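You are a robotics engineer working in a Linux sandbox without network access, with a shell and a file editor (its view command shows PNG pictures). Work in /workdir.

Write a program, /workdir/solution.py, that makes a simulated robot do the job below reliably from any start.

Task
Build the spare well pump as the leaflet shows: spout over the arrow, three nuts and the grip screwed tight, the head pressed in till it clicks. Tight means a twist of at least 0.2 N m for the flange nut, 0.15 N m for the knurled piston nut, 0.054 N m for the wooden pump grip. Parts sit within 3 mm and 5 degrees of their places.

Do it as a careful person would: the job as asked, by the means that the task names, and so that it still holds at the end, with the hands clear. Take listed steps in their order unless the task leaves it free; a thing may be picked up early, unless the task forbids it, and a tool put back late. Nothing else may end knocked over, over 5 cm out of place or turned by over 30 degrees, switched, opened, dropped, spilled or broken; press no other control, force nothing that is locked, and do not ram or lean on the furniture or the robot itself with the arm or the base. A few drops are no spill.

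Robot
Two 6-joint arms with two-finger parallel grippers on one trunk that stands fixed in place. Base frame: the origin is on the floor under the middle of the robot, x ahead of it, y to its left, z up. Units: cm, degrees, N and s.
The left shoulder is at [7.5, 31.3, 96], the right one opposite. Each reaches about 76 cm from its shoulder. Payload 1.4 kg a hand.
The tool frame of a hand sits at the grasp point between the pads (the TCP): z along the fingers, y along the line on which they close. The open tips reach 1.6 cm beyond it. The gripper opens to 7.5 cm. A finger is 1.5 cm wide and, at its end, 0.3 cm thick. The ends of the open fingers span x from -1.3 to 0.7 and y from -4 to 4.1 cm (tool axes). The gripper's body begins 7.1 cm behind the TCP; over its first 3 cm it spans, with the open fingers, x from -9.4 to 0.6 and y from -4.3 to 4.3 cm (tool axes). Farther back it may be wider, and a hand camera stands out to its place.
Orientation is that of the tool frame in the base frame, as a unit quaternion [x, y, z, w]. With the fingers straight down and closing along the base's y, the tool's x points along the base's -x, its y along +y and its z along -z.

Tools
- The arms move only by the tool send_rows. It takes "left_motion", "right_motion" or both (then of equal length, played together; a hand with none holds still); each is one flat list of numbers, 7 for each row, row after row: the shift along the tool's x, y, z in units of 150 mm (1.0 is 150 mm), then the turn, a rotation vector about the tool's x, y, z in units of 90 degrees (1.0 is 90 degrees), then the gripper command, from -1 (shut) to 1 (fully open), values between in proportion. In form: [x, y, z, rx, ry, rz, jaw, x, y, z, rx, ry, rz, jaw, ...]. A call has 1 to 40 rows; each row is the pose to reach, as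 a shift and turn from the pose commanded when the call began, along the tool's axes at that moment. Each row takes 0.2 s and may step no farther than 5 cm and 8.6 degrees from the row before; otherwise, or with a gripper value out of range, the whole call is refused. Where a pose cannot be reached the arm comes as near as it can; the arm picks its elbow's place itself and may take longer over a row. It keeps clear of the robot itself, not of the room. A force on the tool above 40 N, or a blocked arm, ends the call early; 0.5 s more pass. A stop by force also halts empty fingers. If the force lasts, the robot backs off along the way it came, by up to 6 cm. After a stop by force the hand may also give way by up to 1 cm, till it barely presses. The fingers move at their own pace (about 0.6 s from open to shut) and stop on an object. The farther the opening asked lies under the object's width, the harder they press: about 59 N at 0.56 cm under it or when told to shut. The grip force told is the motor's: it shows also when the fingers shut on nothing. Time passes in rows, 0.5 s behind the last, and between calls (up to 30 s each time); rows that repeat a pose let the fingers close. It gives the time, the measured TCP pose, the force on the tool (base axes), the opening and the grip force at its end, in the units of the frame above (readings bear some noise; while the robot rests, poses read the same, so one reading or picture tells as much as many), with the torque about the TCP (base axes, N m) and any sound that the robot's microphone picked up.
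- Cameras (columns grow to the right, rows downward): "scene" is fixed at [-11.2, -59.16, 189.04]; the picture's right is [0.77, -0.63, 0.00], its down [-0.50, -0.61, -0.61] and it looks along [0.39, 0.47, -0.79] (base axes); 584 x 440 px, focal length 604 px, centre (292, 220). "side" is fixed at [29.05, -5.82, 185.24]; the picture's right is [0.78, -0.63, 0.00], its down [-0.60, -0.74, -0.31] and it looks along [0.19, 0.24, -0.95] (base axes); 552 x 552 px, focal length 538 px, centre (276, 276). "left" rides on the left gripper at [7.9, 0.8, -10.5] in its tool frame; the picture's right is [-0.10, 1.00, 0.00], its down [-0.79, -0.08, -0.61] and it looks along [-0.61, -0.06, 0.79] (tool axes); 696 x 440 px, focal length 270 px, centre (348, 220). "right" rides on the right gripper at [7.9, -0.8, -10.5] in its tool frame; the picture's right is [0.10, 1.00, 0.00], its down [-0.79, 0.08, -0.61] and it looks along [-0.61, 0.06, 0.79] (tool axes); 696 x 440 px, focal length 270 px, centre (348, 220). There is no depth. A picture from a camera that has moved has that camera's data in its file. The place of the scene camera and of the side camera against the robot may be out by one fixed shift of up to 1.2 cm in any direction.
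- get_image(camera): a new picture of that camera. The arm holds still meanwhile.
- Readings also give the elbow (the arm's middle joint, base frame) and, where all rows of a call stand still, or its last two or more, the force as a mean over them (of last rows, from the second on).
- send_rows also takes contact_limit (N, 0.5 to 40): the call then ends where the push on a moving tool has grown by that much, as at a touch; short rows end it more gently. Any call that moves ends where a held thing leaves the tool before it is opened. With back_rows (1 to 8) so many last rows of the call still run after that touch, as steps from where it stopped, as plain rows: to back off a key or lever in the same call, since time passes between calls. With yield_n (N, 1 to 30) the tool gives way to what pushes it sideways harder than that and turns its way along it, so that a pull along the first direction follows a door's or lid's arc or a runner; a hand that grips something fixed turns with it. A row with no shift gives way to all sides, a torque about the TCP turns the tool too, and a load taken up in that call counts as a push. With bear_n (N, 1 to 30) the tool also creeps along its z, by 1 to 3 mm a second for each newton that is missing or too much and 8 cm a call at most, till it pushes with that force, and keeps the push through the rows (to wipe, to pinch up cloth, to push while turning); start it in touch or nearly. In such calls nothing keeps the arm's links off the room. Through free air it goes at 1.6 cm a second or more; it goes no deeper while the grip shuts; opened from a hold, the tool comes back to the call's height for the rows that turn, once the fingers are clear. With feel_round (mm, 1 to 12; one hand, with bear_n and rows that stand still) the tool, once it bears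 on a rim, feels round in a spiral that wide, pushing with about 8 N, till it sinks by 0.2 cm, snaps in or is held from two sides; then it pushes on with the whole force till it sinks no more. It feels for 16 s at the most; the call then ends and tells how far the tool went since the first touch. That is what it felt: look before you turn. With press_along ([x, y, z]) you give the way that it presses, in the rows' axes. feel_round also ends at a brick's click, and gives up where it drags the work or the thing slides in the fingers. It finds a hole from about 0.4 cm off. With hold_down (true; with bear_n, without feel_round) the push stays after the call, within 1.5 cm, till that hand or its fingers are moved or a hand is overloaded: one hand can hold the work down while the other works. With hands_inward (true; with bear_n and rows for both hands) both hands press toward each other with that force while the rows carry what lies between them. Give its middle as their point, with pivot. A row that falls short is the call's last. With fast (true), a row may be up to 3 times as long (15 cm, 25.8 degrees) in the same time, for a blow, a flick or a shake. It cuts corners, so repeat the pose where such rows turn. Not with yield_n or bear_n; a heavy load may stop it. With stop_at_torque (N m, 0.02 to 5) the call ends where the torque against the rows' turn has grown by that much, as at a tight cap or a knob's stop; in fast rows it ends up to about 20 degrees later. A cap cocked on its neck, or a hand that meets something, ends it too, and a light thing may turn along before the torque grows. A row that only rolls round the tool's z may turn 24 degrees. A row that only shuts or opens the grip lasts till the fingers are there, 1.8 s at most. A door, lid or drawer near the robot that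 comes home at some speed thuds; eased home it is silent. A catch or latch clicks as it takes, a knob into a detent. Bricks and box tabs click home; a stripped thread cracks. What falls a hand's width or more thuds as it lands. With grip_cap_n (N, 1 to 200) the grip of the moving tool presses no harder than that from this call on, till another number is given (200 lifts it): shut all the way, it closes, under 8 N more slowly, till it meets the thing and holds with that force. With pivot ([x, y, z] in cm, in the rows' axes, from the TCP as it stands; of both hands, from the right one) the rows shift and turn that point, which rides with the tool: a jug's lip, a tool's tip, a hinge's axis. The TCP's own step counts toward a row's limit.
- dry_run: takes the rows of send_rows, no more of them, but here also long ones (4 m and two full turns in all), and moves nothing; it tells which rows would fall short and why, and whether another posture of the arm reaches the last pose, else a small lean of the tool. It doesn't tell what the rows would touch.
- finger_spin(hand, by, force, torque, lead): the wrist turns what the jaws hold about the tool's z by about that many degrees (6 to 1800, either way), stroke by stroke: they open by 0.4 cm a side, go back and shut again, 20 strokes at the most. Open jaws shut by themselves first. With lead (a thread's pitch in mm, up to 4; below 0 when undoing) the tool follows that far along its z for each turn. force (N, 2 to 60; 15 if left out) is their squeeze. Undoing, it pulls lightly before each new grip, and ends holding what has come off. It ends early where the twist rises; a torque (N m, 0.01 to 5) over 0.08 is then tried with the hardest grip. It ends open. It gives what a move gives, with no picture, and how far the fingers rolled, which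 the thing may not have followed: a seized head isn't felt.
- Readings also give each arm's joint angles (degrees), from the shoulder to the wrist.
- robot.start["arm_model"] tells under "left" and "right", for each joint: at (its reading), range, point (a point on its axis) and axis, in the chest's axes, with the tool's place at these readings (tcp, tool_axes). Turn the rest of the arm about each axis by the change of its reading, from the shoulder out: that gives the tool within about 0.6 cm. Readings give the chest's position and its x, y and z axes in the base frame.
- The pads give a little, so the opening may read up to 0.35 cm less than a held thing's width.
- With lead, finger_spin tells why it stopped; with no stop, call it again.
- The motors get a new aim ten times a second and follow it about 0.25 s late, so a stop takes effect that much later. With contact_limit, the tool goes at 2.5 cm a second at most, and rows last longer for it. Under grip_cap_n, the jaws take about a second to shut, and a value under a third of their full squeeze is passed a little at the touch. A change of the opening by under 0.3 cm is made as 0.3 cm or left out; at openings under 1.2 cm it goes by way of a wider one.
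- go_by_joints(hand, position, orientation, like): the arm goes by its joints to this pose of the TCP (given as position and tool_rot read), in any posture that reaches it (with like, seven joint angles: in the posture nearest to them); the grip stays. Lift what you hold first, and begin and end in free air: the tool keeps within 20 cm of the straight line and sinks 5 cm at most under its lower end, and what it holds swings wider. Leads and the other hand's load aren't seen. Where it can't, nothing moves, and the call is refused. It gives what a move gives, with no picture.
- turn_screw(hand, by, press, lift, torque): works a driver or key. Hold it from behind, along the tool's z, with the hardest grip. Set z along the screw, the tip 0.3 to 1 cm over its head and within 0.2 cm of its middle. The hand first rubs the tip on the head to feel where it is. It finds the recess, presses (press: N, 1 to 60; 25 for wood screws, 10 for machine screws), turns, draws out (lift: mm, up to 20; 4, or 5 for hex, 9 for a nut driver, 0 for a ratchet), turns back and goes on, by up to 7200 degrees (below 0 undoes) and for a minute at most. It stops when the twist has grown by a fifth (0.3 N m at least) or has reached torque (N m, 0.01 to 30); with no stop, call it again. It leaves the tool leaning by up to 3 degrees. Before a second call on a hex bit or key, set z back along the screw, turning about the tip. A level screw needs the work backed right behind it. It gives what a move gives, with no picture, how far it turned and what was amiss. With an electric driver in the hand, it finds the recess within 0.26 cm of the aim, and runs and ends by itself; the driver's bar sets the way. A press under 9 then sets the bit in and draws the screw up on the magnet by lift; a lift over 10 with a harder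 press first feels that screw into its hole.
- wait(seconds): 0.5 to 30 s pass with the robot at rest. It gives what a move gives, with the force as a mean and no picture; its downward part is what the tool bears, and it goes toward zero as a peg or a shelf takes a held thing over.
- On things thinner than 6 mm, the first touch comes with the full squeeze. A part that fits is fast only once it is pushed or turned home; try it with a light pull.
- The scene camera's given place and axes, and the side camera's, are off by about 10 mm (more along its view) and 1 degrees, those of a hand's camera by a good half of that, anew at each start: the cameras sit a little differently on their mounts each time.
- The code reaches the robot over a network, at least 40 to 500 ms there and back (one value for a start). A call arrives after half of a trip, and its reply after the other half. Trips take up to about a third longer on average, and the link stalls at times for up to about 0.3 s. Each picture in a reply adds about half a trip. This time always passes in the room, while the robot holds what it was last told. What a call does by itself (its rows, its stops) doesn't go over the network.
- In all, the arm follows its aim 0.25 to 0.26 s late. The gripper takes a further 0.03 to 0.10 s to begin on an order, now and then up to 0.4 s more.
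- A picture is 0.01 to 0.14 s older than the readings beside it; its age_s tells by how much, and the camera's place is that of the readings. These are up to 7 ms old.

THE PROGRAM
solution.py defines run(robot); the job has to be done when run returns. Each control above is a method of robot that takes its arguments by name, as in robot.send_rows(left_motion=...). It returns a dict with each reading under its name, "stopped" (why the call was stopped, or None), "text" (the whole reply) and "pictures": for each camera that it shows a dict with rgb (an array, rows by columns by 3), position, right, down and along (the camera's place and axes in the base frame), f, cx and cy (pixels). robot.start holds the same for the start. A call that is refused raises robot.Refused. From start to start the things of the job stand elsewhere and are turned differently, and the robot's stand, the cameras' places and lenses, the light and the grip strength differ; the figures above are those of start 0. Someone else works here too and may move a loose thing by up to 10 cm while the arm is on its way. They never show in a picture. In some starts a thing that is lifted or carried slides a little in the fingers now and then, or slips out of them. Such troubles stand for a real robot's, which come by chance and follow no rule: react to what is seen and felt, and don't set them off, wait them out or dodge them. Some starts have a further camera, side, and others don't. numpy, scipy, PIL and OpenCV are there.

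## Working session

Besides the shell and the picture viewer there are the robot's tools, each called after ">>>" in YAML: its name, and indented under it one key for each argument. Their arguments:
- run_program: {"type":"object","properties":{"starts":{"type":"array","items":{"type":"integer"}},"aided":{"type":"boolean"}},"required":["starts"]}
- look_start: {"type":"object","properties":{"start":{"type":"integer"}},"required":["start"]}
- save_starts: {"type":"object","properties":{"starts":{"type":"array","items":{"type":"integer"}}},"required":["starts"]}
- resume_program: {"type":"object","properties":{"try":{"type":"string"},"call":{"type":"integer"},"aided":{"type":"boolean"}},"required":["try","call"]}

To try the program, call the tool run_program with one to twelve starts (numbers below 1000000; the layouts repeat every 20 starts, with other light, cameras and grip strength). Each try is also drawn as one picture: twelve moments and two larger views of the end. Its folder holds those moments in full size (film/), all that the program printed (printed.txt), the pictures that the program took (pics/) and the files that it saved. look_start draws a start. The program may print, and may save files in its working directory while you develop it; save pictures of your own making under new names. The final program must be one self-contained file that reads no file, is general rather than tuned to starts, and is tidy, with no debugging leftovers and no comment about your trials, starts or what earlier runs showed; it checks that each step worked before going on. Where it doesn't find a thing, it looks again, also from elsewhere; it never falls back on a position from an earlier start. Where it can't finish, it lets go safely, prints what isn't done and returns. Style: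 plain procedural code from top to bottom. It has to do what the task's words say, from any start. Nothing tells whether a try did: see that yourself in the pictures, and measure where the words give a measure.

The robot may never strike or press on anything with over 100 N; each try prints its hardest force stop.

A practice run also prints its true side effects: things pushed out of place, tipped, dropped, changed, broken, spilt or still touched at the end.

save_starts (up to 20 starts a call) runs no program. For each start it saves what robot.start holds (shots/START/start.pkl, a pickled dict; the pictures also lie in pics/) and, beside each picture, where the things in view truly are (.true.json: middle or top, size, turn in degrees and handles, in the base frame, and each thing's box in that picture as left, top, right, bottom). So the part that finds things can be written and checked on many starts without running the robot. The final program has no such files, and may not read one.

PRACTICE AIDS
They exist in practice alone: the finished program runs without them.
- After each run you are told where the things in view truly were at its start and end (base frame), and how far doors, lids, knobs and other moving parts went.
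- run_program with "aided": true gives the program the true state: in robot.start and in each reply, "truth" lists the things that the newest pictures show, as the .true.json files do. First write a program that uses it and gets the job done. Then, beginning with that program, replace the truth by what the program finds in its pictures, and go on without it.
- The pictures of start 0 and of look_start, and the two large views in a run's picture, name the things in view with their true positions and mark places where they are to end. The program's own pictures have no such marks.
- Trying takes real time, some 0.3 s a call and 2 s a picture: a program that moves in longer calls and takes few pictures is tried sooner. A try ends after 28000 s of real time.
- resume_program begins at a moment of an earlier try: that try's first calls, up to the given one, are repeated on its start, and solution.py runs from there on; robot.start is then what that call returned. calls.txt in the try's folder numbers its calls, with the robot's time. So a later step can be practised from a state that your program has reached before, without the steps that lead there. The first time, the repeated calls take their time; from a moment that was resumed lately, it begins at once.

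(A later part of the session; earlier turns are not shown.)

```bash
cd /workdir; cat src/i_handle.py
```

```text
# ---------------------------------------------------------------- taking and setting down

# For each grasp: the part, the point on it between the pads, its width there, how far out on the pads, the squeeze.
GRASPS = {key: SimpleNamespace(part=part, point=np.array(point, float), width=width, pads=np.array([0.15, 0, out]),
                               squeeze=squeeze, opening=min(width + 1.8, OPEN), least=width - (0.6 if squeeze else 2))
          for key, part, point, width, out, squeeze in (
              ('stud1', 'foot', (0, -STUD_Y, 5.2), 0.76, 0.6, 200), ('stud2', 'foot', (0, STUD_Y, 5.2), 0.76, 0.6, 200),
              ('gasket', 'gasket', (0, 0, 0.15), GASKET_WIDTH, 1.2, None), ('poppet', 'poppet', (0, 0, 2.8), 1.26, 1.15, 30),
              ('barrel', 'barrel', (0, 0, 10.6), 5.56, 0.0, 200), ('nut1', 'nut1', (0, 0, 1.1), 2.62, 1.0, 30),
              ('nut2', 'nut2', (0, 0, 1.1), 2.62, 1.0, 30), ('piston', 'piston', (0, 0, 15.0), 0.78, 0.3, 200),
              ('neck', 'piston', (0, 0, 13.05), 0.78, 1.2, 200), ('shank', 'piston', (0, 0, 10.0), 0.78, 0.95, 7),
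              ('disc', 'piston', (0, 0, 0.15), 4.06, 1.1, 200), ('faces', 'piston', (0, 0, 0.7), 1.39, 2.45, 200),
              ('seal', 'seal', (0, 0, 1.25), 4.24, 1.15, 15), ('knurl', 'knurl', (0, 0, 2.05), 2.44, 0.9, 40),
              ('head', 'head', (0, 0, 1.3), 5.76, 0.9, 200), ('grip', 'grip', (0, 0, 2.77), 2.16, 0.2, 200),
              ('socket', 'grip', (0, 0, 0.45), 1.72, 1.2, 200), ('rim', 'poppet', (0, 0, 1.74), 3.04, 0.9, 30))}


def hold_on(key, heading, pitch):
    """The tool's pose in a part's own frame when it has that grasp."""
    return aim(GRASPS[key].point, heading, pitch) @ shift(*-GRASPS[key].pads)


def heading_of(T):
    return wrap(bearing(T[:3, 1]) - 90)


def upright(hold, point, heading):
    """The tool's pose when a part, held as given, stands upright on a point."""
    return shift(*point) @ turn(Z, heading - heading_of(hold)) @ hold


def lies(name):
    return where(name)[2, 2] < 0.5


def grasp_for(name):
    return 'socket' if name == 'grip' and lies(name) else name


def pitches_for(name):
    """The pitches against a part's own axis at which it is taken to be fitted."""
    if name in ('knurl', 'grip') and lies(name):
        return 90, -90, 95, 80, -80, 100, -100, 70, 110
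    return (5,) if name == 'gasket' and off_rack() else SEATS[name].pitches


def off_rack():
    """Tells whether the gasket lies flat on the board or the table."""
    return where('gasket')[2, 3] < ground(where('gasket')[:3, 3]) + 0.4


def fits_fingers(key, hold):
    """Tells whether the fingers touch a part only where they grasp it."""
    points = [apply(hold @ shift(y=side * (GRASPS[key].width / 2 + 0.25)), FINGERS[side].at) for side in (1, -1)]
    return distance(np.vstack(points), [(SHAPES[GRASPS[key].part], np.eye(4))]).min() > 0.05


def holds_for(key, T, pitches):
    """Ways to hold a part that is at the pose T, with the fingertips no lower than what it lies on."""
    grasp = GRASPS[key]
    point = apply(T, grasp.point)
    if key in ('shank', 'faces'):
        return [inverse(T) @ aim(point, bearing(T[:3, 2]) + back, pitch) @ shift(*-grasp.pads)
                for pitch in (0, 10, -10, 20, -20, 30, 40, 50) for back in ((90, 270) if key == 'faces' else (0, 180))]
    headings = (90, -90) if key in ('gasket', 'grip') else range(0, 360, 10)
    holds = [hold_on(key, heading, pitch) for pitch in pitches for heading in headings]
    if T[2, 2] < 0.8:
        holds = [hold for hold in holds if abs((T @ hold)[2, 1]) < 0.25 and fits_fingers(key, hold)]
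    lowest = ground(point) + 1.6 - grasp.pads[2] + (0.05 if key == 'gasket' else 0.45)
    return [shift(*max(lowest - point[2], 0) * T[2, :3]) @ hold for hold in holds]


def room_to_take(hand, key, poses):
    """How free a hand is at each of these poses, on its way in and on its way up."""
    name, poses = GRASPS[key].part, np.array(poses)
    bodies = obstacles([name] + carried(name))
    return np.min([clearance(hand, P, GRASPS[key].opening, bodies) + extra
                   for P, extra in ((poses, 0.3), (poses @ shift(z=-4), -0.3), (shift(z=3) @ poses, 0))], 0)


def choose_hold(key, T, pitches, rate=None):
    """The hand and the hold that suit best at the pose T, and by rate(hand, holds) for what comes after, or None."""
    holds, best = np.array(holds_for(key, T, pitches)), (0, None)
    for hand in HANDS if len(holds) else ():
        free = room_to_take(hand, key, T @ holds)
        good = np.nonzero(free > 0.45)[0]
        if len(good):
            later = rate(hand, holds[good]) if rate else np.ones(len(good))
            scores = (np.minimum(free[good], 1.5) + joints(hand, T @ holds[good])[1].clip(max=30) / 40
                      + 2 * np.minimum(later, 1.5) - 0.3 * good / len(holds) - 9 * (later < 0.3))
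            best = max(best, (scores.max(), (hand, holds[good[scores.argmax()]])), key=lambda entry: entry[0])
    return best[1]


def shows(name, view):
    verdict = view.report.get(name)
    return verdict and (verdict.vague or verdict.size > 20 and not poor(verdict))


def expect(name, *views):
    """Makes sure that the views don't speak against a part's being where it is thought to be."""
    if not any(shows(name, view) for view in views) and any(poor(view.report[name]) for view in views if name in view.report):
        world.misses[name] = MISSES
        raise Trouble(f'the {name} is not where it should be')


def inspect_disc(hand, T):
    """Looks at the disc of the standing piston, which is out of sight from the pose T at the top of its rod."""
    watch(hand, apply(where('piston'), Z), T[:3, 1])
    expect('piston', look(hand))


def reach(hand, key, hold):
    """Brings the open fingers round a part, looking on the way."""
    grasp = GRASPS[key]
    make_room(hand)
    if world.frames[grasp.part].parent is None:
        loosen(grasp.part, (0.15, 0.15, 0, 0, 0, 1), shift(*apply(where(grasp.part), grasp.point)))
        if key == 'piston':
            inspect_disc(hand, where('piston') @ hold)
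    travel(hand, where(grasp.part) @ hold @ shift(z=-4), grasp.opening)
    expect(grasp.part, look(hand))
    go(hand, where(grasp.part) @ hold @ shift(z=-1.5))
    look(hand)
    settle(hand, where(grasp.part) @ hold, [grasp.pads], 0.13, 1.0)


def shut_on(hand, grasp, squeeze):
    set_jaws(hand, 0.0, 3, grip_cap_n=squeeze)
    if abs(world.gap[hand] + 0.15 - grasp.width) > 0.45:
        raise Trouble(f'the {grasp.part} is not between the fingers')


def take_hold(hand, key):
    """Shuts the jaws on a part, which then rides with the hand, centred between the pads."""
    grasp = GRASPS[key]
    if key == 'gasket':
        set_jaws(hand, grasp.width - 0.8, 3)
    else:
        shut_on(hand, grasp, grasp.squeeze)
    loosen(grasp.part, (0.06, 0.4, 0.06, 3, 1, 3), where(hand) @ shift(*grasp.pads))
    attach(grasp.part, hand)
    world.grasp[hand] = grasp
    for _ in range(2):
        across = where(hand)[:3, 1]
        points = apply(where(grasp.part), grasp.point + np.outer((-0.6, 0.6), Z))
        learn([across @ point_rows(grasp.part, point, hand) for point in points],
              (where(hand)[:3, 3] - points) @ across, (0.05, 0.05))


def release(hand, parent=None):
    """Notes that a hand holds nothing any more."""
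    grasp = world.grasp.pop(hand)
    if world.frames[grasp.part].parent == hand:
        attach(grasp.part, parent)
    loosen(grasp.part, (0.1, 0.1, 0.1, 1, 1, 1))
    world.seen[grasp.part] = where(grasp.part)
    return grasp


def let_go(hand, parent=None):
    set_jaws(hand, release(hand, parent).opening, 2, grip_cap_n=200)
    withdraw(hand)


def withdraw(hand):
    world.trim[hand] = np.eye(4)
    go(hand, where(hand) @ shift(z=-4))


def slacken(hand, amount=1.0):
    """Allows that the held part has slid or swung between the pads."""
    grasp = world.grasp[hand]
    loosen(grasp.part, np.array((0.15, 0.02, 0.15, 0.4, 2.5, 0.4)) * amount, where(hand) @ shift(*grasp.pads))


def pick(hand, key, hold):
    reach(hand, key, hold)
    if key == 'gasket' and off_rack():
        go(hand, shift(z=-0.3) @ where(hand))
    take_hold(hand, key)
    go(hand, shift(z=3.5) @ where(hand))
    slacken(hand)
    expect(GRASPS[key].part, look(hand))


def take_from(hand, key, heading, pitch):
    """Takes hold of an upright part with the fingers toward heading; the other hand lets go of it."""
    name = GRASPS[key].part
    giver = world.frames[name].parent
    reach(hand, key, hold_on(key, heading - bearing(where(name)[:3, 0]), pitch))
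    take_hold(hand, key)
    if giver in HANDS:
        let_go(giver)
        slacken(hand)
        look_both(hand)


def supposing(poses, test):
    """The outcome of a test if some parts were at other poses."""
    frames = world.frames
    world.frames = {**frames, **{name: SimpleNamespace(parent=None, T=T) for name, T in poses.items()}}
    outcome = test()
    world.frames = frames
    return outcome


def lanes():
    """Points along which the hands have to pass before the piston goes in."""
    ends = [(shoulder(hand), world.site) for hand in HANDS]
    for name in ('gasket', 'barrel'):
        if not on_seat(name):
            ends += [(shoulder('left'), where(name)[:3, 3]), (world.site, where(name)[:3, 3])]
    return np.vstack([np.linspace(a, b, 30) for a, b in ends])


def racks():
    """The places where the gasket and the grip were kept."""
    return [(SHAPES[name], T) for name, T in world.racks.items()]


def spare_spots(name):
    """Free spots on the board, the handiest first."""
    spots = apply(where('board'), grid(np.arange(-12.5, 13, 2.5), np.arange(-38, 39, 2.5), 0))
    free = distance(spots + Z, obstacles([name] + carried(name)) + racks() + world.track, 12)
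    far = np.min([norm((spots - shoulder(hand))[:, :2]) for hand in HANDS], 0)
    scores = free.clip(max=8) - 0.15 * np.abs(far - 42) - 0.08 * norm(spots - where(name)[:3, 3])
    if name == 'piston':
        scores += 0.7 * norm((spots[:, None] - lanes())[..., :2]).min(1).clip(max=17)
    order = np.argsort(-scores)
    return spots[order[(free > MARKS[name][2] + 2)[order]]]


def spare_poses(hand, name, hold, racked):
    """The level frames over which a hand can leave a part: on free spots, or where it was kept."""
    if racked:
        sets = [[world.racks[name] @ turn(Z, angle) for angle in (90, -90)]]
    else:
        sets = ([shift(*spot) @ turn(Z, angle) for angle in range(0, 360, 15)] for spot in spare_spots(name))
    choices = []
    for poses in map(np.array, sets):
        free = room_to_take(hand, name, poses @ hold)
        if free.max() > 0.4:
            choices.append(poses[(np.minimum(free, 0.8) + joints(hand, poses @ hold)[1] / 100).argmax()])
    return choices


def set_down(hand, test=lambda: True):
    """Sets the held part down as near to upright as the hand can, and if possible so that a test passes.

    It may be let go at a slant, from which it drops into its rest.
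    """
    name = world.grasp[hand].part

    def tilted(tilt):
        return grounded(name, turn(Y, tilt) @ turn(Z, -heading_of(inverse(world.frames[name].T))))

    def hold():
        return tilted(rest + lean) @ inverse(world.frames[name].T)

    tilts = [0] + [side * tilt for tilt in TOPPLED.get(name, ()) for side in (1, -1)]
    leans = (0, 12, -12) + (24, -24) * (name != 'grip')
    ways = [(0, 0, True)] * (name in world.racks) + [(*way, False) for way in product(tilts, leans)]
    for rest, lean, racked in ways:
        choices = (name == 'piston' or between(hold()[:3, 2], -Z) < 65) and spare_poses(hand, name, hold(), racked)
        if choices:
            break
    else:
        raise Trouble(f'there is no place to set the {name} down')
    T = next((T for T in choices if supposing({name: T @ tilted(rest)}, test)), min(choices, key=lambda T: strain(T[:3, 3])))
    make_room(hand)
    travel(hand, shift(z=2) @ T @ hold())
    slacken(hand)
    look(hand)
    settle(hand, shift(z=0.5) @ T @ hold(), [world.grasp[hand].pads], 0.2, 1.0)
    go(hand, shift(z=-0.15) @ T @ hold(), step=0.3)
    T = T @ tilted(rest)
    let_go(hand)
    lay(name, T)
    if name == 'piston':
        inspect_disc(hand, where(hand))
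    elif lean or name == 'grip' and not racked:
        examine(name)
    else:
        expect(name, look(hand))


def make_way(plan, keep=()):
    """Moves aside the loose parts that are in the way of a plan, and gives that plan, or None."""
    if plan():
        return plan()
    away = {name: shift(z=-99) for name in SMALL_PARTS if world.frames[name].parent is None and name not in keep}
    if supposing(away, plan):
        for name in sorted(away, key=lambda name: name == 'piston'):
            others = {other: away[other] for other in away if other != name}
            if supposing(others, plan):
                away = others
        for name in list(away):
            del away[name]
            move_aside(name, partial(supposing, away, plan), keep)
    return plan()


def plan_lifting(name):
    """The hand, the grasp and the hold with which a part can be taken and set down the nearest to upright, or None."""
    groups = [pitches_for(name) + (25, 15) * (name != 'gasket')]
    groups += [(10 + off, 10 - off) for off in range(10, 181 if where(name)[2, 2] < 0.95 else 31, 10)]
    for key, pitches in product([grasp_for(name)] + ['rim'] * (name == 'poppet'), groups):
        taker = choose_hold(key, where(name), pitches)
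        if taker:
            return taker[0], key, taker[1]
    return None


def move_aside(name, test, keep=()):
    if name == 'piston' and lies(name):
        return stand_piston(test, keep)
    taker = make_way(partial(plan_lifting, name), (name, *keep))
    if not taker:
        raise Trouble(f'the {name} is out of reach')
    pick(*taker)
    set_down(taker[0], test)


def plan_raising():
    """The hand, the hold and the shifts that raise the lying piston by its rod, about the rim of its disc, or None."""
    T = where('piston')
    rim, point = apply(T, unit(T[2, :3] * (-1, -1, 0)) * 2.03), apply(T, GRASPS['shank'].point)
    arc = [turn(unit(np.cross(T[:3, 2], Z)), share * between(T[:3, 2], Z), rim) for share in np.linspace(0, 1, 16)]
    shifts = [shift(*apply(A, point) - point) for A in arc]
    shifts.append(shift(z=4) @ shifts[-1])

    def rate(hand, holds):
        return np.min([clearance(hand, S @ T @ holds, 1.0, obstacles(['piston']) + [(DISC, A @ T)])
                       for S, A in zip(shifts[1::3], arc[1::3] + arc[-1:])], 0)

    taker = choose_hold('shank', T, (), rate)
    return taker and (*taker, shifts)


def plan_drawing():
    """The hand, the hold and the way by which the lying piston can be drawn to where it can be raised, or None."""
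    T = where('piston')
    for way in np.outer(range(6, 28, 3), -where('board')[:3, 0]):
        swept = np.vstack([apply(T, SHAPES['piston'].at[::5]) + share * way for share in np.linspace(0, 1, 12)])
        if distance(swept, obstacles(['piston'])).min() > 0.5 and supposing({'piston': shift(*0.6 * way) @ T}, plan_raising):
            taker = choose_hold('faces', T, (), lambda hand, holds: room_to_take(hand, 'faces', shift(*way) @ T @ holds))
            return taker and (*taker, way)
    return None


def draw_piston(hand, hold, way):
    reach(hand, 'faces', hold)
    shut_on(hand, GRASPS['faces'], 200)
    start = where(hand)
    for step in (0.6 * Z, way + 0.6 * Z, way):
        go(hand, shift(*step) @ start, step=1.0)
    lay('piston', shift(*(where(hand) - start)[:2, 3]) @ where('piston'))
    set_jaws(hand, GRASPS['faces'].opening, 2)
    withdraw(hand)
    expect('piston', look(hand))


def stand_piston(test, keep):
    """Raises the lying piston by its rod, which turns between the lightly shut pads, and stands it on the board."""
    if not make_way(plan_raising, ('piston', *keep)) and make_way(plan_drawing, ('piston', *keep)):
        draw_piston(*plan_drawing())
    plan = make_way(plan_raising, ('piston', *keep))
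    if not plan:
        raise Trouble('the piston is out of reach')
    (hand, hold, shifts), T = plan, where('piston')
    reach(hand, 'shank', hold)
    for attempt in range(1, 13):
        take_hold(hand, 'shank')
        if world.reply[hand + '_grip_force'] < 13:
            break
        set_jaws(hand, release(hand).opening + 0.37 * attempt % 0.6, 2)
    else:
        raise Trouble('the fingers press too hard on the rod')
    start = where(hand)
    send({hand: [(command(hand, S @ start), 0.0) for S in shifts + shifts[-1:] * 3]})
    trailing = turn(unit(np.cross(Z, T[:3, 2])), 2 * world.reply[hand + '_grip_force'])
    hanging = shift(*apply(where(hand), GRASPS['shank'].pads)) @ trailing @ shift(*-GRASPS['shank'].point)
    set_frame('piston', hand, inverse(where(hand)) @ hanging, (0.05, 0.05, 0.3, 0.5, 0.5, 0.1))
    slacken(hand, 2)
    expect('piston', look(hand))
    set_down(hand, test)


# ---------------------------------------------------------------- fitting parts together

# For each part: what it goes on and where it enters that, how far down it sinks by itself and how far in the end,
# how closely it has to be lined up, and the pitches and the headings, for the left hand, that suit for it.
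SEATS = {name: SimpleNamespace(base=base, point=point, rest=rest, home=home, tolerance=tolerance, pitches=pitches,
                               headings=headings)
         for name, base, point, rest, home, tolerance, pitches, headings in (
             ('gasket', 'foot', (0, 0, STUD_TOP), 2.9, 2.9, 0.07, (35, 25, 45), (-90,)),
             ('poppet', 'foot', (0, 0, FLANGE_TOP), 1.54, 1.54, 0.08, (40, 30, 50), (-50, -70, -30)),
             ('barrel', 'foot', (0, 0, STUD_TOP), 2.6, 2.6, 0.07, (45, 55, 35, 65), (-50,)),
             ('nut1', 'foot', (0, -STUD_Y, STUD_TOP), 0.97, 1.8, 0.06, (50, 45, 40), (-55, -35, -15, 5, 25)),
             ('nut2', 'foot', (0, STUD_Y, STUD_TOP), 0.97, 1.8, 0.06, (50, 45, 40), (-55, -35, -15, 5, 25)),
             ('piston', 'barrel', (0, 0, BARREL_HEIGHT), 10.2, 10.2, 0.08, (70, 60, 80), (-45, -30, -60)),
             ('seal', 'piston', (0, 0, ROD_TOP), 15.05, 15.05, 0.07, (45, 35, 55), (-45, -30, -60)),
             ('knurl', 'piston', (0, 0, ROD_TOP), 14.1, 14.9, 0.06, (50, 40, 55), (-45, -30, -60)),
             ('head', 'piston', (0, 0, ROD_TOP), 6.4, 6.85, 0.06, (45, 35, 55), (-40, -30, -55)),
             ('grip', 'piston', (0, 0, ROD_TOP), 1.03, 1.42, 0.06, (45, 40, 50, 35), (-45, -55, -35)))}

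# A part is aimed a little short of its seat, since on the rim it slides away from the robot.
LEAD = -0.03


def entry(name):
    return apply(where(SEATS[name].base), SEATS[name].point)


def depth_of(name):
    return (entry(name) - where(name)[:3, 3]) @ where(SEATS[name].base)[:3, 2]


def off_centre(name):
    return (where(name)[:3, 3] - entry(name)) @ where(SEATS[name].base)[:3, :2]


def on_seat(name, margin=0.0):
    """Tells whether a part has entered its seat, or is within a margin of that."""
    return (name in SEATS and SEATS[name].base in world.frames and name in world.frames
            and norm(off_centre(name)) < 0.6 + margin and 0.2 - margin < depth_of(name) < SEATS[name].home + 0.6)


def centre(name):
    """Takes in that a part has entered its seat, which leaves it little play."""
    rows = where(SEATS[name].base)[:3, :2].T @ point_rows(name, where(name)[:3, 3], SEATS[name].base)
    learn(rows, -off_centre(name), np.full(2, 0.15 if name == 'piston' else 0.06))


def piston_may_lean():
    """Allows that the piston has moved in the barrel, as far as the parts that guide it let it."""
    loosen('piston', (0.1, 0.1, 0, 0.4, 0.4, 0))
    for name in ('piston', 'head', 'grip'):
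        if on_seat(name) and depth_of(name) > 0.6:
            centre(name)


def seat(name, depth, doubt):
    """Enters a part as sitting at some depth on its seat."""
    base = SEATS[name].base
    yaw = bearing((inverse(where(base)) @ where(name))[:3, 0])
    set_frame(name, base, shift(*SEATS[name].point) @ shift(z=-depth) @ turn(Z, yaw), doubt)


def over_seat(name, hold, heading, height):
    """The tool's pose when a part, held as given, is at some height over its entry, the fingers toward heading."""
    T = upright(hold, entry(name) + (LEAD, 0, height), heading)
    if name in ('gasket', 'barrel'):
        period = 360 if name == 'barrel' else 180
        skew = bearing(where('foot')[:3, 0]) - bearing((T @ inverse(hold))[:3, 0])
        T = turn(Z, (skew + period / 2) % period - period / 2, entry(name)) @ T
    return T


def held_at(name, heading, height):
    return over_seat(name, inverse(world.frames[name].T), heading, height)


def holes(name):
    """The points of a held part that have to meet their counterparts, in the tool's axes."""
    ys = (STUD_Y, -STUD_Y) if name in ('gasket', 'barrel') else (0,)
    return apply(world.frames[name].T, [(0, y, 0) for y in ys])


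def room_at_seat(name, hand, holds, heading):
    """For each hold on a part, how free the hand is over the seat and where it lets go."""
    bodies = obstacles([name] + carried(name) + ['piston'] * (SEATS[name].base == 'piston'))
    lowest = {'seal': 6.5, 'knurl': 6.0}.get(name, SEATS[name].rest)
    return np.min([clearance(hand, [over_seat(name, hold, heading, height) for hold in holds], GRASPS[name].opening, bodies)
                   + extra for height, extra in ((2, 0), (-lowest, 0.8))], 0)


def plan_fetch(name):
    """The hand, the hold and the heading at the seat for a part, or None."""
    def rates(hand, holds):
        return np.array([room_at_seat(name, hand, holds, heading * SIDE[hand]).clip(max=1.5) - 0.05 * i
                         for i, heading in enumerate(SEATS[name].headings)])

    taker = choose_hold(grasp_for(name), where(name), pitches_for(name), lambda hand, holds: rates(hand, holds).max(0))
    return taker and (*taker, SEATS[name].headings[rates(taker[0], taker[1:]).argmax()] * SIDE[taker[0]])


def fetch(name):
    """Takes a part and brings it over its seat, with the other hand's camera on it; gives hand and heading."""
    for _ in range(6):
        plan = not (name == 'piston' and lies(name)) and make_way(partial(plan_fetch, name), (name,))
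        if plan:
            break
        move_aside(name, partial(plan_fetch, name))
    else:
        raise Trouble(f'no hand can bring the {name} to its place')
    hand, hold, heading = plan
    pick(hand, grasp_for(name), hold)
    if room_at_seat(name, hand, [inverse(world.frames[name].T)], heading)[0] < -0.4:
        raise Trouble(f'the {name} has swung too far in the fingers')
    travel(hand, held_at(name, heading, 2))
    watch(OTHER[hand], entry(name))
    expect(name, *look_at_seat(hand, name))
    return hand, heading


def look_at_seat(hand, name, slack=1.0):
    slacken(hand, slack)
    if SEATS[name].base == 'piston':
        piston_may_lean()
    return look_both(hand)


def misses_at(hand, name, heading):
    """How far the holes of a held part are from where they should be just over its seat."""
    return apply(held_at(name, heading, 0.35), holes(name)) - apply(where(hand), holes(name))


def line_up(hand, name, heading):
    """Brings a held part right over its seat, with both cameras."""
    for _ in range(5):
        if norm(misses_at(hand, name, heading)[:, :2]).max() > 0.5:
            go(hand, shift(z=max(depth_of(name) + 1.5, 0)) @ where(hand), step=0.5)
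            settle(hand, held_at(name, heading, 1.5), holes(name), 0.2)
        settle(hand, held_at(name, heading, 0.35), holes(name), 0.8 * SEATS[name].tolerance)
        look_at_seat(hand, name, 0)
        if norm(misses_at(hand, name, heading) * (1, 1, 0.3)).max() < SEATS[name].tolerance:
            break


def sinks(hand, name, heading, depth):
    """Lowers a held part to some depth in its seat, rubs it round if it stays on the rim, and tells whether it went."""
    def is_in():
        look_at_seat(hand, name)
        misses = misses_at(hand, name, heading)
        return misses[:, 2].min() > depth - 0.05 and norm(misses[:, :2]).max() < 0.5

    go(hand, held_at(name, heading, -depth), step=0.15)
    if is_in():
        return True
    if name == 'gasket':
        return False
    T, ways = held_at(name, heading, 0.4 - depth), [apply(turn(Z, 45 * i), X) for i in range(16)] + [0 * X]
    push(hand, [(shift(*0.12 * way) @ T, entry(name), 1.5 * way - 4 * Z) for way in ways])
    go(hand, held_at(name, heading, -depth - 0.2), step=0.3)
    return is_in()


def enter(hand, name, heading):
    """Lines a held part up over its seat and lets it in by the first few millimetres."""
    for _ in range(5):
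        line_up(hand, name, heading)
        if all(sinks(hand, name, heading, depth) for depth in ((0.7, 2.1) if carried(name) else (0.7,))):
            return centre(name)
        go(hand, held_at(name, heading, 0.8), step=0.3)
        look_at_seat(hand, name)
    raise Trouble(f'the {name} does not go in')


def bring_in(name):
    """Ends with a part in a hand and entered into its seat; gives hand and heading."""
    def rate(hand, holds):
        return np.array([1.5 - abs(heading_of(where(name) @ hold) + 50 * SIDE[hand]) / 60 for hold in holds])

    if on_seat(name):
        taker = choose_hold(name, where(name), SEATS[name].pitches, rate)
        if not taker:
            raise Trouble(f'the {name} is out of reach')
        hand, hold = taker
        reach(hand, name, hold)
        take_hold(hand, name)
        watch(OTHER[hand], entry(name))
        return hand, heading_of(where(hand))
    hand, heading = fetch(name)
    enter(hand, name, heading)
    return hand, heading
```

```bash
cd /workdir; cat src/j_screw.py src/h_move.py src/d_estimate.py
```

```text
# ---------------------------------------------------------------- screwing

def find_on_seat(name, views):
    """Finds how far down its stud or rod a part sits, and lets it ride with that from now on."""
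    depths = np.arange(SEATS[name].rest - (0.05 if name == 'knurl' else 0.7), SEATS[name].home + 0.3, 0.05)
    scores = match(SHAPES[name], where(SEATS[name].base) @ shift(*SEATS[name].point), -np.outer(depths, Z),
                   [(view, uncovered(view, view.hands)) for view in views], 0.05)
    seat(name, depths[scores.argmax()], (0.03, 0.03, 0.1, 1, 1, 0.1))
    for view in views:
        view.report = digest(view)
    expect(name, *views)


def plan_strokes(hand, key, pitches):
    """The hold and the widest free range of headings for turning a part clockwise about its axis, or None."""
    name, other = GRASPS[key].part, where(OTHER[hand]) if carried(OTHER[hand]) else None
    headings, bodies, best = np.arange(130, -131, -5), obstacles([name, 'seal'] if name == 'knurl' else [name]), (0, None)
    for pitch in pitches:
        job = SimpleNamespace(key=key, hold=hold_on(key, 0, pitch), gap=GRASPS[key].width + 1.4)
        poses = np.array([stroke_pose(job, heading) for heading in headings])
        sunk = shift(z=0 if name == 'piston' else depth_of(name) - SEATS[name].home) @ poses
        free = np.minimum(*(clearance(hand, P, job.gap, bodies, other=other) for P in (poses, sunk)))
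        free[1:][np.abs(np.diff(joints(hand, poses)[0][:, :3], axis=0)).max(1) > 7] = 0
        for count in range(5, 18):
            room = np.lib.stride_tricks.sliding_window_view(free, count).min(1)
            score = count + 10 * min(room.max(), 0.7) + min(room.max(), 2)
            if room.max() > 0.2 and score > best[0]:
                windows = np.nonzero(room > room.max() - 0.08)[0]
                job.first = headings[windows[len(windows) // 2]]
                job.last = job.first - 5 * (count - 1)
                best = (score, job)
    return best[1]


def find_strokes(hand, key, pitches):
    job = make_way(partial(plan_strokes, hand, key, pitches))
    if not job:
        raise Trouble(f'the {hand} hand has no room to turn the {GRASPS[key].part}')
    return job


def stroke_pose(job, heading):
    grasp = GRASPS[job.key]
    return shift(*apply(where(grasp.part), grasp.point) - grasp.point + 0.3 * Z) @ turn(Z, heading) @ job.hold


def sweep(hand, job, start, end, gap, count=5):
    """Rows that work the jaws and then take a hand round the job's axis, easing in and out."""
    shares = (1 - np.cos(np.linspace(0, np.pi, count + 1))) / 2
    return [(command(hand, stroke_pose(job, start + share * (end - start))), gap) for share in shares]


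def begin_strokes(hand, job):
    middle = (job.first + job.last) / 2
    travel(hand, stroke_pose(job, middle) @ shift(z=-3), job.gap)
    expect(GRASPS[job.key].part, look(hand))
    settle(hand, stroke_pose(job, middle), [GRASPS[job.key].pads], 0.15, 1.0)
    world.trim[hand] = pose(step_of(world.trim[hand]) * (0.5, 0.5, 0.5, 0, 0, 0))
    send({hand: sweep(hand, job, middle, job.first, job.gap)}, fast=True)


def three_strokes(jobs):
    """Turns parts on by three quick strokes, with one hand or with both; after a stop the hands begin anew."""
    legs = {}
    for hand, job in jobs.items():
        shut = 0.1 if job.key == 'neck' else GRASPS[job.key].width - 0.35
        legs[hand] = 3 * (sweep(hand, job, job.first, job.last, shut) + sweep(hand, job, job.last, job.first, job.gap))
    if not send(legs, fast=True):
        for hand, job in jobs.items():
            set_jaws(hand, job.gap, 2)
            go(hand, shift(z=0.3) @ where(hand) @ shift(z=-3))
            look(hand)
        for hand, job in jobs.items():
            begin_strokes(hand, job)


def run_down(jobs):
    """Turns nuts down their threads until they sink no farther."""
    depths = {hand: [] for hand in jobs}
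    for hand, job in jobs.items():
        begin_strokes(hand, job)
    while jobs:
        three_strokes(jobs)
        things_may_slide(1)
        for hand, job in list(jobs.items()):
            loosen(job.key, (0, 0, 0.1, 0, 0, 0))
            if OTHER[hand] in world.grasp:
                slacken(OTHER[hand], 0.5)
            look(hand)
            depths[hand].append(depth_of(job.key))
            stalled = len(depths[hand]) > 3 and depths[hand][-1] < max(depths[hand][:-3]) + 0.05
            if stalled and depths[hand][-1] < SEATS[job.key].home - 0.25:
                raise Trouble(f'the {job.key} does not run down its thread')
            if stalled or depths[hand][-1] > SEATS[job.key].home - 0.02:
                jobs = {other: jobs[other] for other in jobs if other != hand}


def twist_on(hand, name):
    """The twist, in N m, with which a part resists a hand that turns it clockwise."""
    lever = (where(hand) - where(name))[:3, 3] / 100
    return world.reply[hand + '_wrist_torque'][2] + np.cross(lever, world.reply[hand + '_force'])[2]


def hard_stroke(hand, job, enough):
    """One slow stroke with the hardest grip, cut short at enough twist; gives the highest twist that it met."""
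    go(hand, stroke_pose(job, job.first), job.gap)
    shut_on(hand, GRASPS[job.key], 200)
    headings, felt = np.linspace(job.first, max(job.last, job.first - 60), 6), []
    for start, end in zip(headings, headings[1:]):
        rows = sweep(hand, job, start, end, 0.0, 2)[1:]
        send({hand: rows + rows[-1:] * 3})
        felt.append(twist_on(hand, job.key))
        if felt[-1] > enough:
            break
    set_jaws(hand, job.gap, 4)
    friction = twist_on(hand, job.key)
    go(hand, stroke_pose(job, end))
    send({hand: sweep(hand, job, end, job.first, job.gap)}, fast=True)
    return max(felt) - friction


def tighten(hand, job, twist):
    """Makes hard strokes until two of them have met this twist."""
    felt = []
    while sum(value > twist for value in felt) < 2:
        if len(felt) == 20:
            raise Trouble(f'the {job.key} does not get tight')
        felt.append(hard_stroke(hand, job, twist + 0.12))
        things_may_slide(1.5)
        loosen(job.key, (0, 0, 0.03, 0, 0, 0))
        if OTHER[hand] in world.grasp:
            slacken(OTHER[hand], 0.5)
        look(hand)
    if depth_of(job.key) < SEATS[job.key].home - 0.25:
        raise Trouble(f'the {job.key} is stuck above its seat')
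    withdraw(hand)


# ---------------------------------------------------------------- moving and looking

TRIM_LIMIT = np.array([1.5, 1.5, 1.5, 4, 4, 4])
# Degrees by which each joint trails its command per N m.
GIVE = np.degrees(1 / np.array([360, 360, 360, 13.5, 13.5, 13.5]))
WEIGHTS = {'barrel': 4.0, 'piston': 2.1, 'knurl': 0.7, 'head': 0.7, 'poppet': 0.6}
# A thing counts as lost once it has been missed in this many pictures in a row.
MISSES = 3


def note(reply):
    world.reply = reply
    world.clicked |= 'snap' in reply['text'] or 'click' in reply['text']
    for hand in HANDS:
        note_pose(hand, read_pose(reply, hand))
        world.gap[hand] = reply[hand + '_finger_gap']


def send(legs, **options):
    """Plays rows of (commanded pose, opening) for one hand or both, and tells whether all of them ran."""
    motion = {}
    for hand, rows in legs.items():
        back = inverse(world.sent[hand])
        motion[hand + '_motion'] = [float(value) for T, gap in rows
                                    for value in (*step_of(back @ T) / (15, 15, 15, 90, 90, 90), 2 * gap / OPEN - 1)]
    reply = world.robot.send_rows(**motion, **options)
    note(reply)
    done = not reply['stopped'] and 'out of reach' not in reply['text']
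    for hand, rows in legs.items():
        world.sent[hand], world.jaw[hand] = rows[-1]
        if not done:
            world.trim[hand] = np.eye(4)
            world.sent[hand] = command(hand, where(hand))
    for hand, grasp in list(world.grasp.items()):
        if world.gap[hand] < grasp.least or not grasp.squeeze and reply[hand + '_grip_force'] < 1:
            release(hand)
            world.misses[grasp.part] = MISSES
            raise Trouble(f'the {grasp.part} has slipped out of the {hand} hand')
    return done


def command(hand, T, point=0 * Z, force=0 * Z):
    """The pose to send so that a hand's soft joints bear its load at T, and put a force on a point."""
    reading, lift = reading_for(hand, T) @ world.trim[hand], sum(WEIGHTS.get(name, 0) for name in carried(hand)) * Z
    q = joints(hand, reading)[0]
    ideal, axes, _ = chain(hand, q)
    torques = np.degrees(axes.T @ np.r_[force + lift, np.cross(point, force) + np.cross(T[:3, 3], lift)]) / 100
    return chain(hand, q + torques * (GIVE + world.errors[hand][12:18]))[0] @ inverse(ideal) @ reading


def play(hand, poses, gap):
    return all(send({hand: [(T, gap) for T in poses[i:i + 40]]}) for i in range(0, len(poses), 40))


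def go(hand, T, gap=None, step=2.0):
    """Moves a hand straight to a pose."""
    return play(hand, glide(world.sent[hand], command(hand, T), step, 8.2), world.jaw[hand] if gap is None else gap)


def miss(hand, T):
    """How far a hand is from a pose, with 8 degrees counted as a centimetre."""
    step = step_of(inverse(where(hand)) @ T)
    return max(norm(step[:3]), norm(step[3:]) / 8)


def settle(hand, T, marks, tolerance, upward=0.4):
    """Moves through free air until the marks, given in the tool's axes, truly are where the pose T puts them."""
    for _ in range(8):
        if not go(hand, T) or norm((apply(T, marks) - apply(where(hand), marks)) * (1, 1, upward)).max() < tolerance:
            break
        step = step_of(inverse(where(hand)) @ T)
        trim = step_of(world.trim[hand]) + step * (0.9 if norm(step[:3]) > 0.3 else 0.4)
        world.trim[hand] = pose(trim.clip(-TRIM_LIMIT, TRIM_LIMIT))


def push(hand, stations):
    """Takes a hand through stations of (pose, point, force on that point)."""
    poses = [world.sent[hand]]
    for station in stations:
        poses += glide(poses[-1], command(hand, *station), 1.0, 3.0)
    return play(hand, poses[1:] + 3 * poses[-1:], world.jaw[hand])


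def set_jaws(hand, gap, rows=1, **options):
    send({hand: [(world.sent[hand], min(gap, OPEN))] * rows}, **options)


def gets_to(hand, goal, gap):
    """Takes a hand through free air to a pose, and tells whether it got there."""
    way = find_way(hand, goal, world.gap[hand] if gap is None else max(gap, world.gap[hand]))
    world.trim[hand] = np.eye(4)
    if way is None or not all(go(hand, T, gap, 4.0) for T in way):
        return False
    lag = step_of(inverse(world.read[hand]) @ world.sent[hand])
    if not carried(hand) and (norm(lag[:3]) > 0.4 or norm(lag[3:]) > 1.2):
        # Rows count from the pose last commanded, which a stop leaves in doubt; a free arm shows it.
        world.sent[hand] = world.read[hand]
        go(hand, goal)
    return True


def travel(hand, goal, gap=None, first=True):
    """Takes a hand to a pose; if need be, the other hand gets out of the way."""
    for attempt in range(3):
        if gets_to(hand, goal, gap):
            return
        if attempt == 0 and first and not carried(OTHER[hand]):
            park(OTHER[hand], False)
    raise Trouble(f'the {hand} hand finds no free way')


def park(hand, first=True):
    T = aim((27, 38 * SIDE[hand], 101), -10 * SIDE[hand], 20)
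    if miss(hand, T) > 3:
        travel(hand, T, None, first)


def park_both():
    for hand in sorted(HANDS, key=lambda hand: -where(hand)[1, 3] * SIDE[hand]):
        park(hand)


def make_room(hand):
    if not carried(OTHER[hand]):
        park(OTHER[hand])


def picture(hand):
    squeezed = [world.gap[holder] + 0.1 for holder, grasp in world.grasp.items() if grasp.part == 'gasket']
    SHAPES['gasket'] = gasket_shape(min(squeezed + [GASKET_WIDTH]) / GASKET_WIDTH)
    view = new_view(hand, world.robot.get_image(camera=hand)['pictures'][hand])
    paint(view)
    return view


def count_misses(report):
    for name, verdict in report.items():
        if name in PARTS and verdict.size > 40 and not verdict.vague:
            world.misses[name] = world.misses[name] + 1 if poor(verdict) else 0
            if verdict.met > 0.85 and verdict.size > 100 and not poor(verdict):
                world.seen[name] = where(name)


def look(hand):
    view = picture(hand)
    view.report = digest(view)
    count_misses(view.report)
    return view


def look_both(hand):
    return look(OTHER[hand]), look(hand)


def watch(hand, point, across=None):
    """Sets a hand's camera on a point, looking across a direction, or else across the other hand's line of sight."""
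    poses = [aim(point, heading, pitch) @ shift(-1.5, 0, -far)
             for heading in range(-120, 121, 10) for pitch in (35, 50, 65, 80) for far in (7, 11, 15, 20)]
    partner, choices = where(OTHER[hand]), []
    bodies = hand_bodies(partner, world.gap[OTHER[hand]]) + obstacles(carried(OTHER[hand]))
    sight = unit((point - apply(partner, LENS[OTHER[hand]][:3, 3])) * (1, 1, 0)) if across is None else across
    for T, room in zip(poses, clearance(hand, poses, OPEN, obstacles(), other=partner)):
        if room > 2:
            eye = apply(T, LENS[hand][:3, 3])
            way = unit(point - eye)
            marks = point - 1.2 * way + np.outer((-0.5, 0, 0.5), np.cross(way, Z)) + 0.3 * Z
            score = (1 - abs(way @ sight) - 0.5 * abs(way[2] + 0.4) - hidden(eye, marks, bodies).mean()
                     - 0.03 * norm(point - eye) + 0.1 * min(room, 5) - 0.002 * miss(hand, T))
            choices.append((score, T))
    choices.sort(key=lambda entry: -entry[0])
    if not any(miss(hand, T) < 2 or gets_to(hand, T, OPEN) for _, T in choices[:30:6]):
        raise Trouble(f'the {hand} hand finds no place to watch from')

# ---------------------------------------------------------------- the filter

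FRAMES = ('left lens', 'right lens', 'board') + PARTS
# An arm's unknowns: joint offsets, play that changes as it moves, bending per N m, and the shift of its base.
ARM_GUESS = np.r_[np.zeros(12), 0, 0.04, 0.08, 0.25, 0.3, 0, np.zeros(3)]
PLAY = np.array([0.04, 0.04, 0.06, 0.12, 0.12, 0.2])
ARM_DOUBT = np.r_[0.5, 0.5, 0.5, 3, 3, 3, PLAY, 0.001, 0.03, 0.04, 0.15, 0.15, 0.15, 1, 1, 1]
SLOTS = {hand: slice(21 * i, 21 * i + 21) for i, hand in enumerate(HANDS)}
SLOTS.update({name: slice(42 + 6 * i, 48 + 6 * i) for i, name in enumerate(FRAMES)})
UNKNOWNS = 42 + 6 * len(FRAMES)


def start_filter(start):
    world.doubt = np.diag(np.r_[ARM_DOUBT, ARM_DOUBT, np.ones(UNKNOWNS - 42)] ** 2)
    world.errors = {hand: ARM_GUESS.copy() for hand in HANDS}
    world.frames, world.read, world.gap, world.wood, world.covered = {}, {}, {}, {}, set()
    for hand in HANDS:
        world.read[hand], world.gap[hand] = read_pose(start, hand), start[hand + '_finger_gap']
        set_frame(hand + ' lens', hand, LENS[hand], (0.45, 0.45, 0.9, 0.5, 0.5, 0.5))


def read_pose(reply, hand):
    T = shift(*reply[hand + '_position'])
    T[:3, :3] = Rotation.from_quat(reply[hand + '_tool_rot']).as_matrix()
    return T


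def note_pose(hand, read):
    """Takes in a hand's new reading; the farther it went, the less is known of the play in its joints."""
    moved = step_of(inverse(world.read[hand]) @ read)
    keep = np.exp(-(norm(moved[:3]) + norm(moved[3:]) / 3) / 25)
    play = np.arange(6, 12) + SLOTS[hand].start
    world.errors[hand][6:12] *= keep
    world.doubt[play] *= keep
    world.doubt[:, play] *= keep
    world.doubt[play, play] += (1 - keep ** 2) * PLAY ** 2
    world.read[hand] = read


def true_tool(hand, read, errors):
    q = joints(hand, read)[0]
    ideal, _, torque = chain(hand, q)
    T, axes, _ = chain(hand, q + errors[:6] + errors[6:12] + errors[12:18] * torque)
    return shift(*errors[18:]) @ T @ inverse(ideal) @ read, np.c_[axes, axes, axes * torque, np.eye(6, 3)]


def reading_for(hand, T):
    """The pose that the arm has to read so that its tool truly is at T."""
    errors = world.errors[hand]
    T = shift(*-errors[18:]) @ T
    q = joints(hand, T)[0]
    ideal, _, torque = chain(hand, q)
    return chain(hand, q - errors[:6] - errors[6:12] - errors[12:18] * torque)[0] @ inverse(ideal) @ T


def locate(name, change=np.zeros(UNKNOWNS), known=None):
    """A frame's pose after a change of the unknowns, and its twist per unit of each unknown."""
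    known = {} if known is None else known
    if name not in known:
        if name is None:
            T, J = np.eye(4), np.zeros((6, UNKNOWNS))
        elif name in HANDS:
            J = np.zeros((6, UNKNOWNS))
            T, J[:, SLOTS[name]] = true_tool(name, world.read[name], world.errors[name] + change[SLOTS[name]])
        else:
            T, J = locate(world.frames[name].parent, change, known)
            T, J = T @ world.frames[name].T @ pose(change[SLOTS[name]]), J.copy()
            J[:, SLOTS[name]] = twists(T)
        known[name] = T, J
    return known[name]


def where(name):
    return locate(name)[0]


def set_frame(name, parent, T, doubt):
    world.frames[name] = SimpleNamespace(parent=parent, T=T)
    world.doubt[SLOTS[name]] = 0
    world.doubt[:, SLOTS[name]] = 0
    loosen(name, doubt)


def loosen(name, doubt, axes=None, company=()):
    """Allows that a thing has moved a little along and about its own axes, or the given ones, alone or in company."""
    spread, ways = np.zeros((UNKNOWNS, 6)), twists(where(name) if axes is None else axes) * doubt
    for mover in (name, *company):
        spread[SLOTS[mover]] = np.linalg.solve(twists(where(mover)), ways)
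    world.doubt += spread @ spread.T


def things_may_slide(amount):
    """Allows that the foot has slid on the board, and the board with its load on the table."""
    if 'foot' in world.frames:
        doubt = np.array((0.1, 0.1, 0, 0, 0, 0.7)) * amount
        loosen('foot', doubt)
        loosen('board', doubt * (1, 1, 0, 0, 0, 0.2), None,
               [name for name in PARTS if name in world.frames and world.frames[name].parent is None])


def attach(name, parent):
    """Lets a thing ride with another parent from now on."""
    (T, J), (P, K) = locate(name), locate(parent)
    F = np.eye(UNKNOWNS)
    F[SLOTS[name]] = np.linalg.solve(twists(T), J - K)
    world.doubt = F @ world.doubt @ F.T
    world.frames[name] = SimpleNamespace(parent=parent, T=inverse(P) @ T)


def commit(change, information):
    world.doubt = np.linalg.solve(np.eye(UNKNOWNS) + world.doubt @ information, world.doubt)
    world.doubt = (world.doubt + world.doubt.T) / 2
    for hand in HANDS:
        world.errors[hand] += change[SLOTS[hand]]
    for name, frame in world.frames.items():
        frame.T = frame.T @ pose(change[SLOTS[name]])


def learn(rows, misses, doubts):
    """Takes in measurements other than pictures: rows of a Jacobian, each with its miss and its doubt."""
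    rows = np.array(rows) / np.array(doubts)[:, None]
    information = rows.T @ rows
    pull = rows.T @ (np.array(misses) / doubts)
    commit(np.linalg.solve(np.eye(UNKNOWNS) + world.doubt @ information, world.doubt @ pull), information)


def point_rows(name, point, other):
    """How a point that rides with one frame moves against another frame, per unit of each unknown."""
    return np.c_[np.eye(3), np.cross(point, np.eye(3)).T * -1] @ (locate(name)[1] - locate(other)[1])
```

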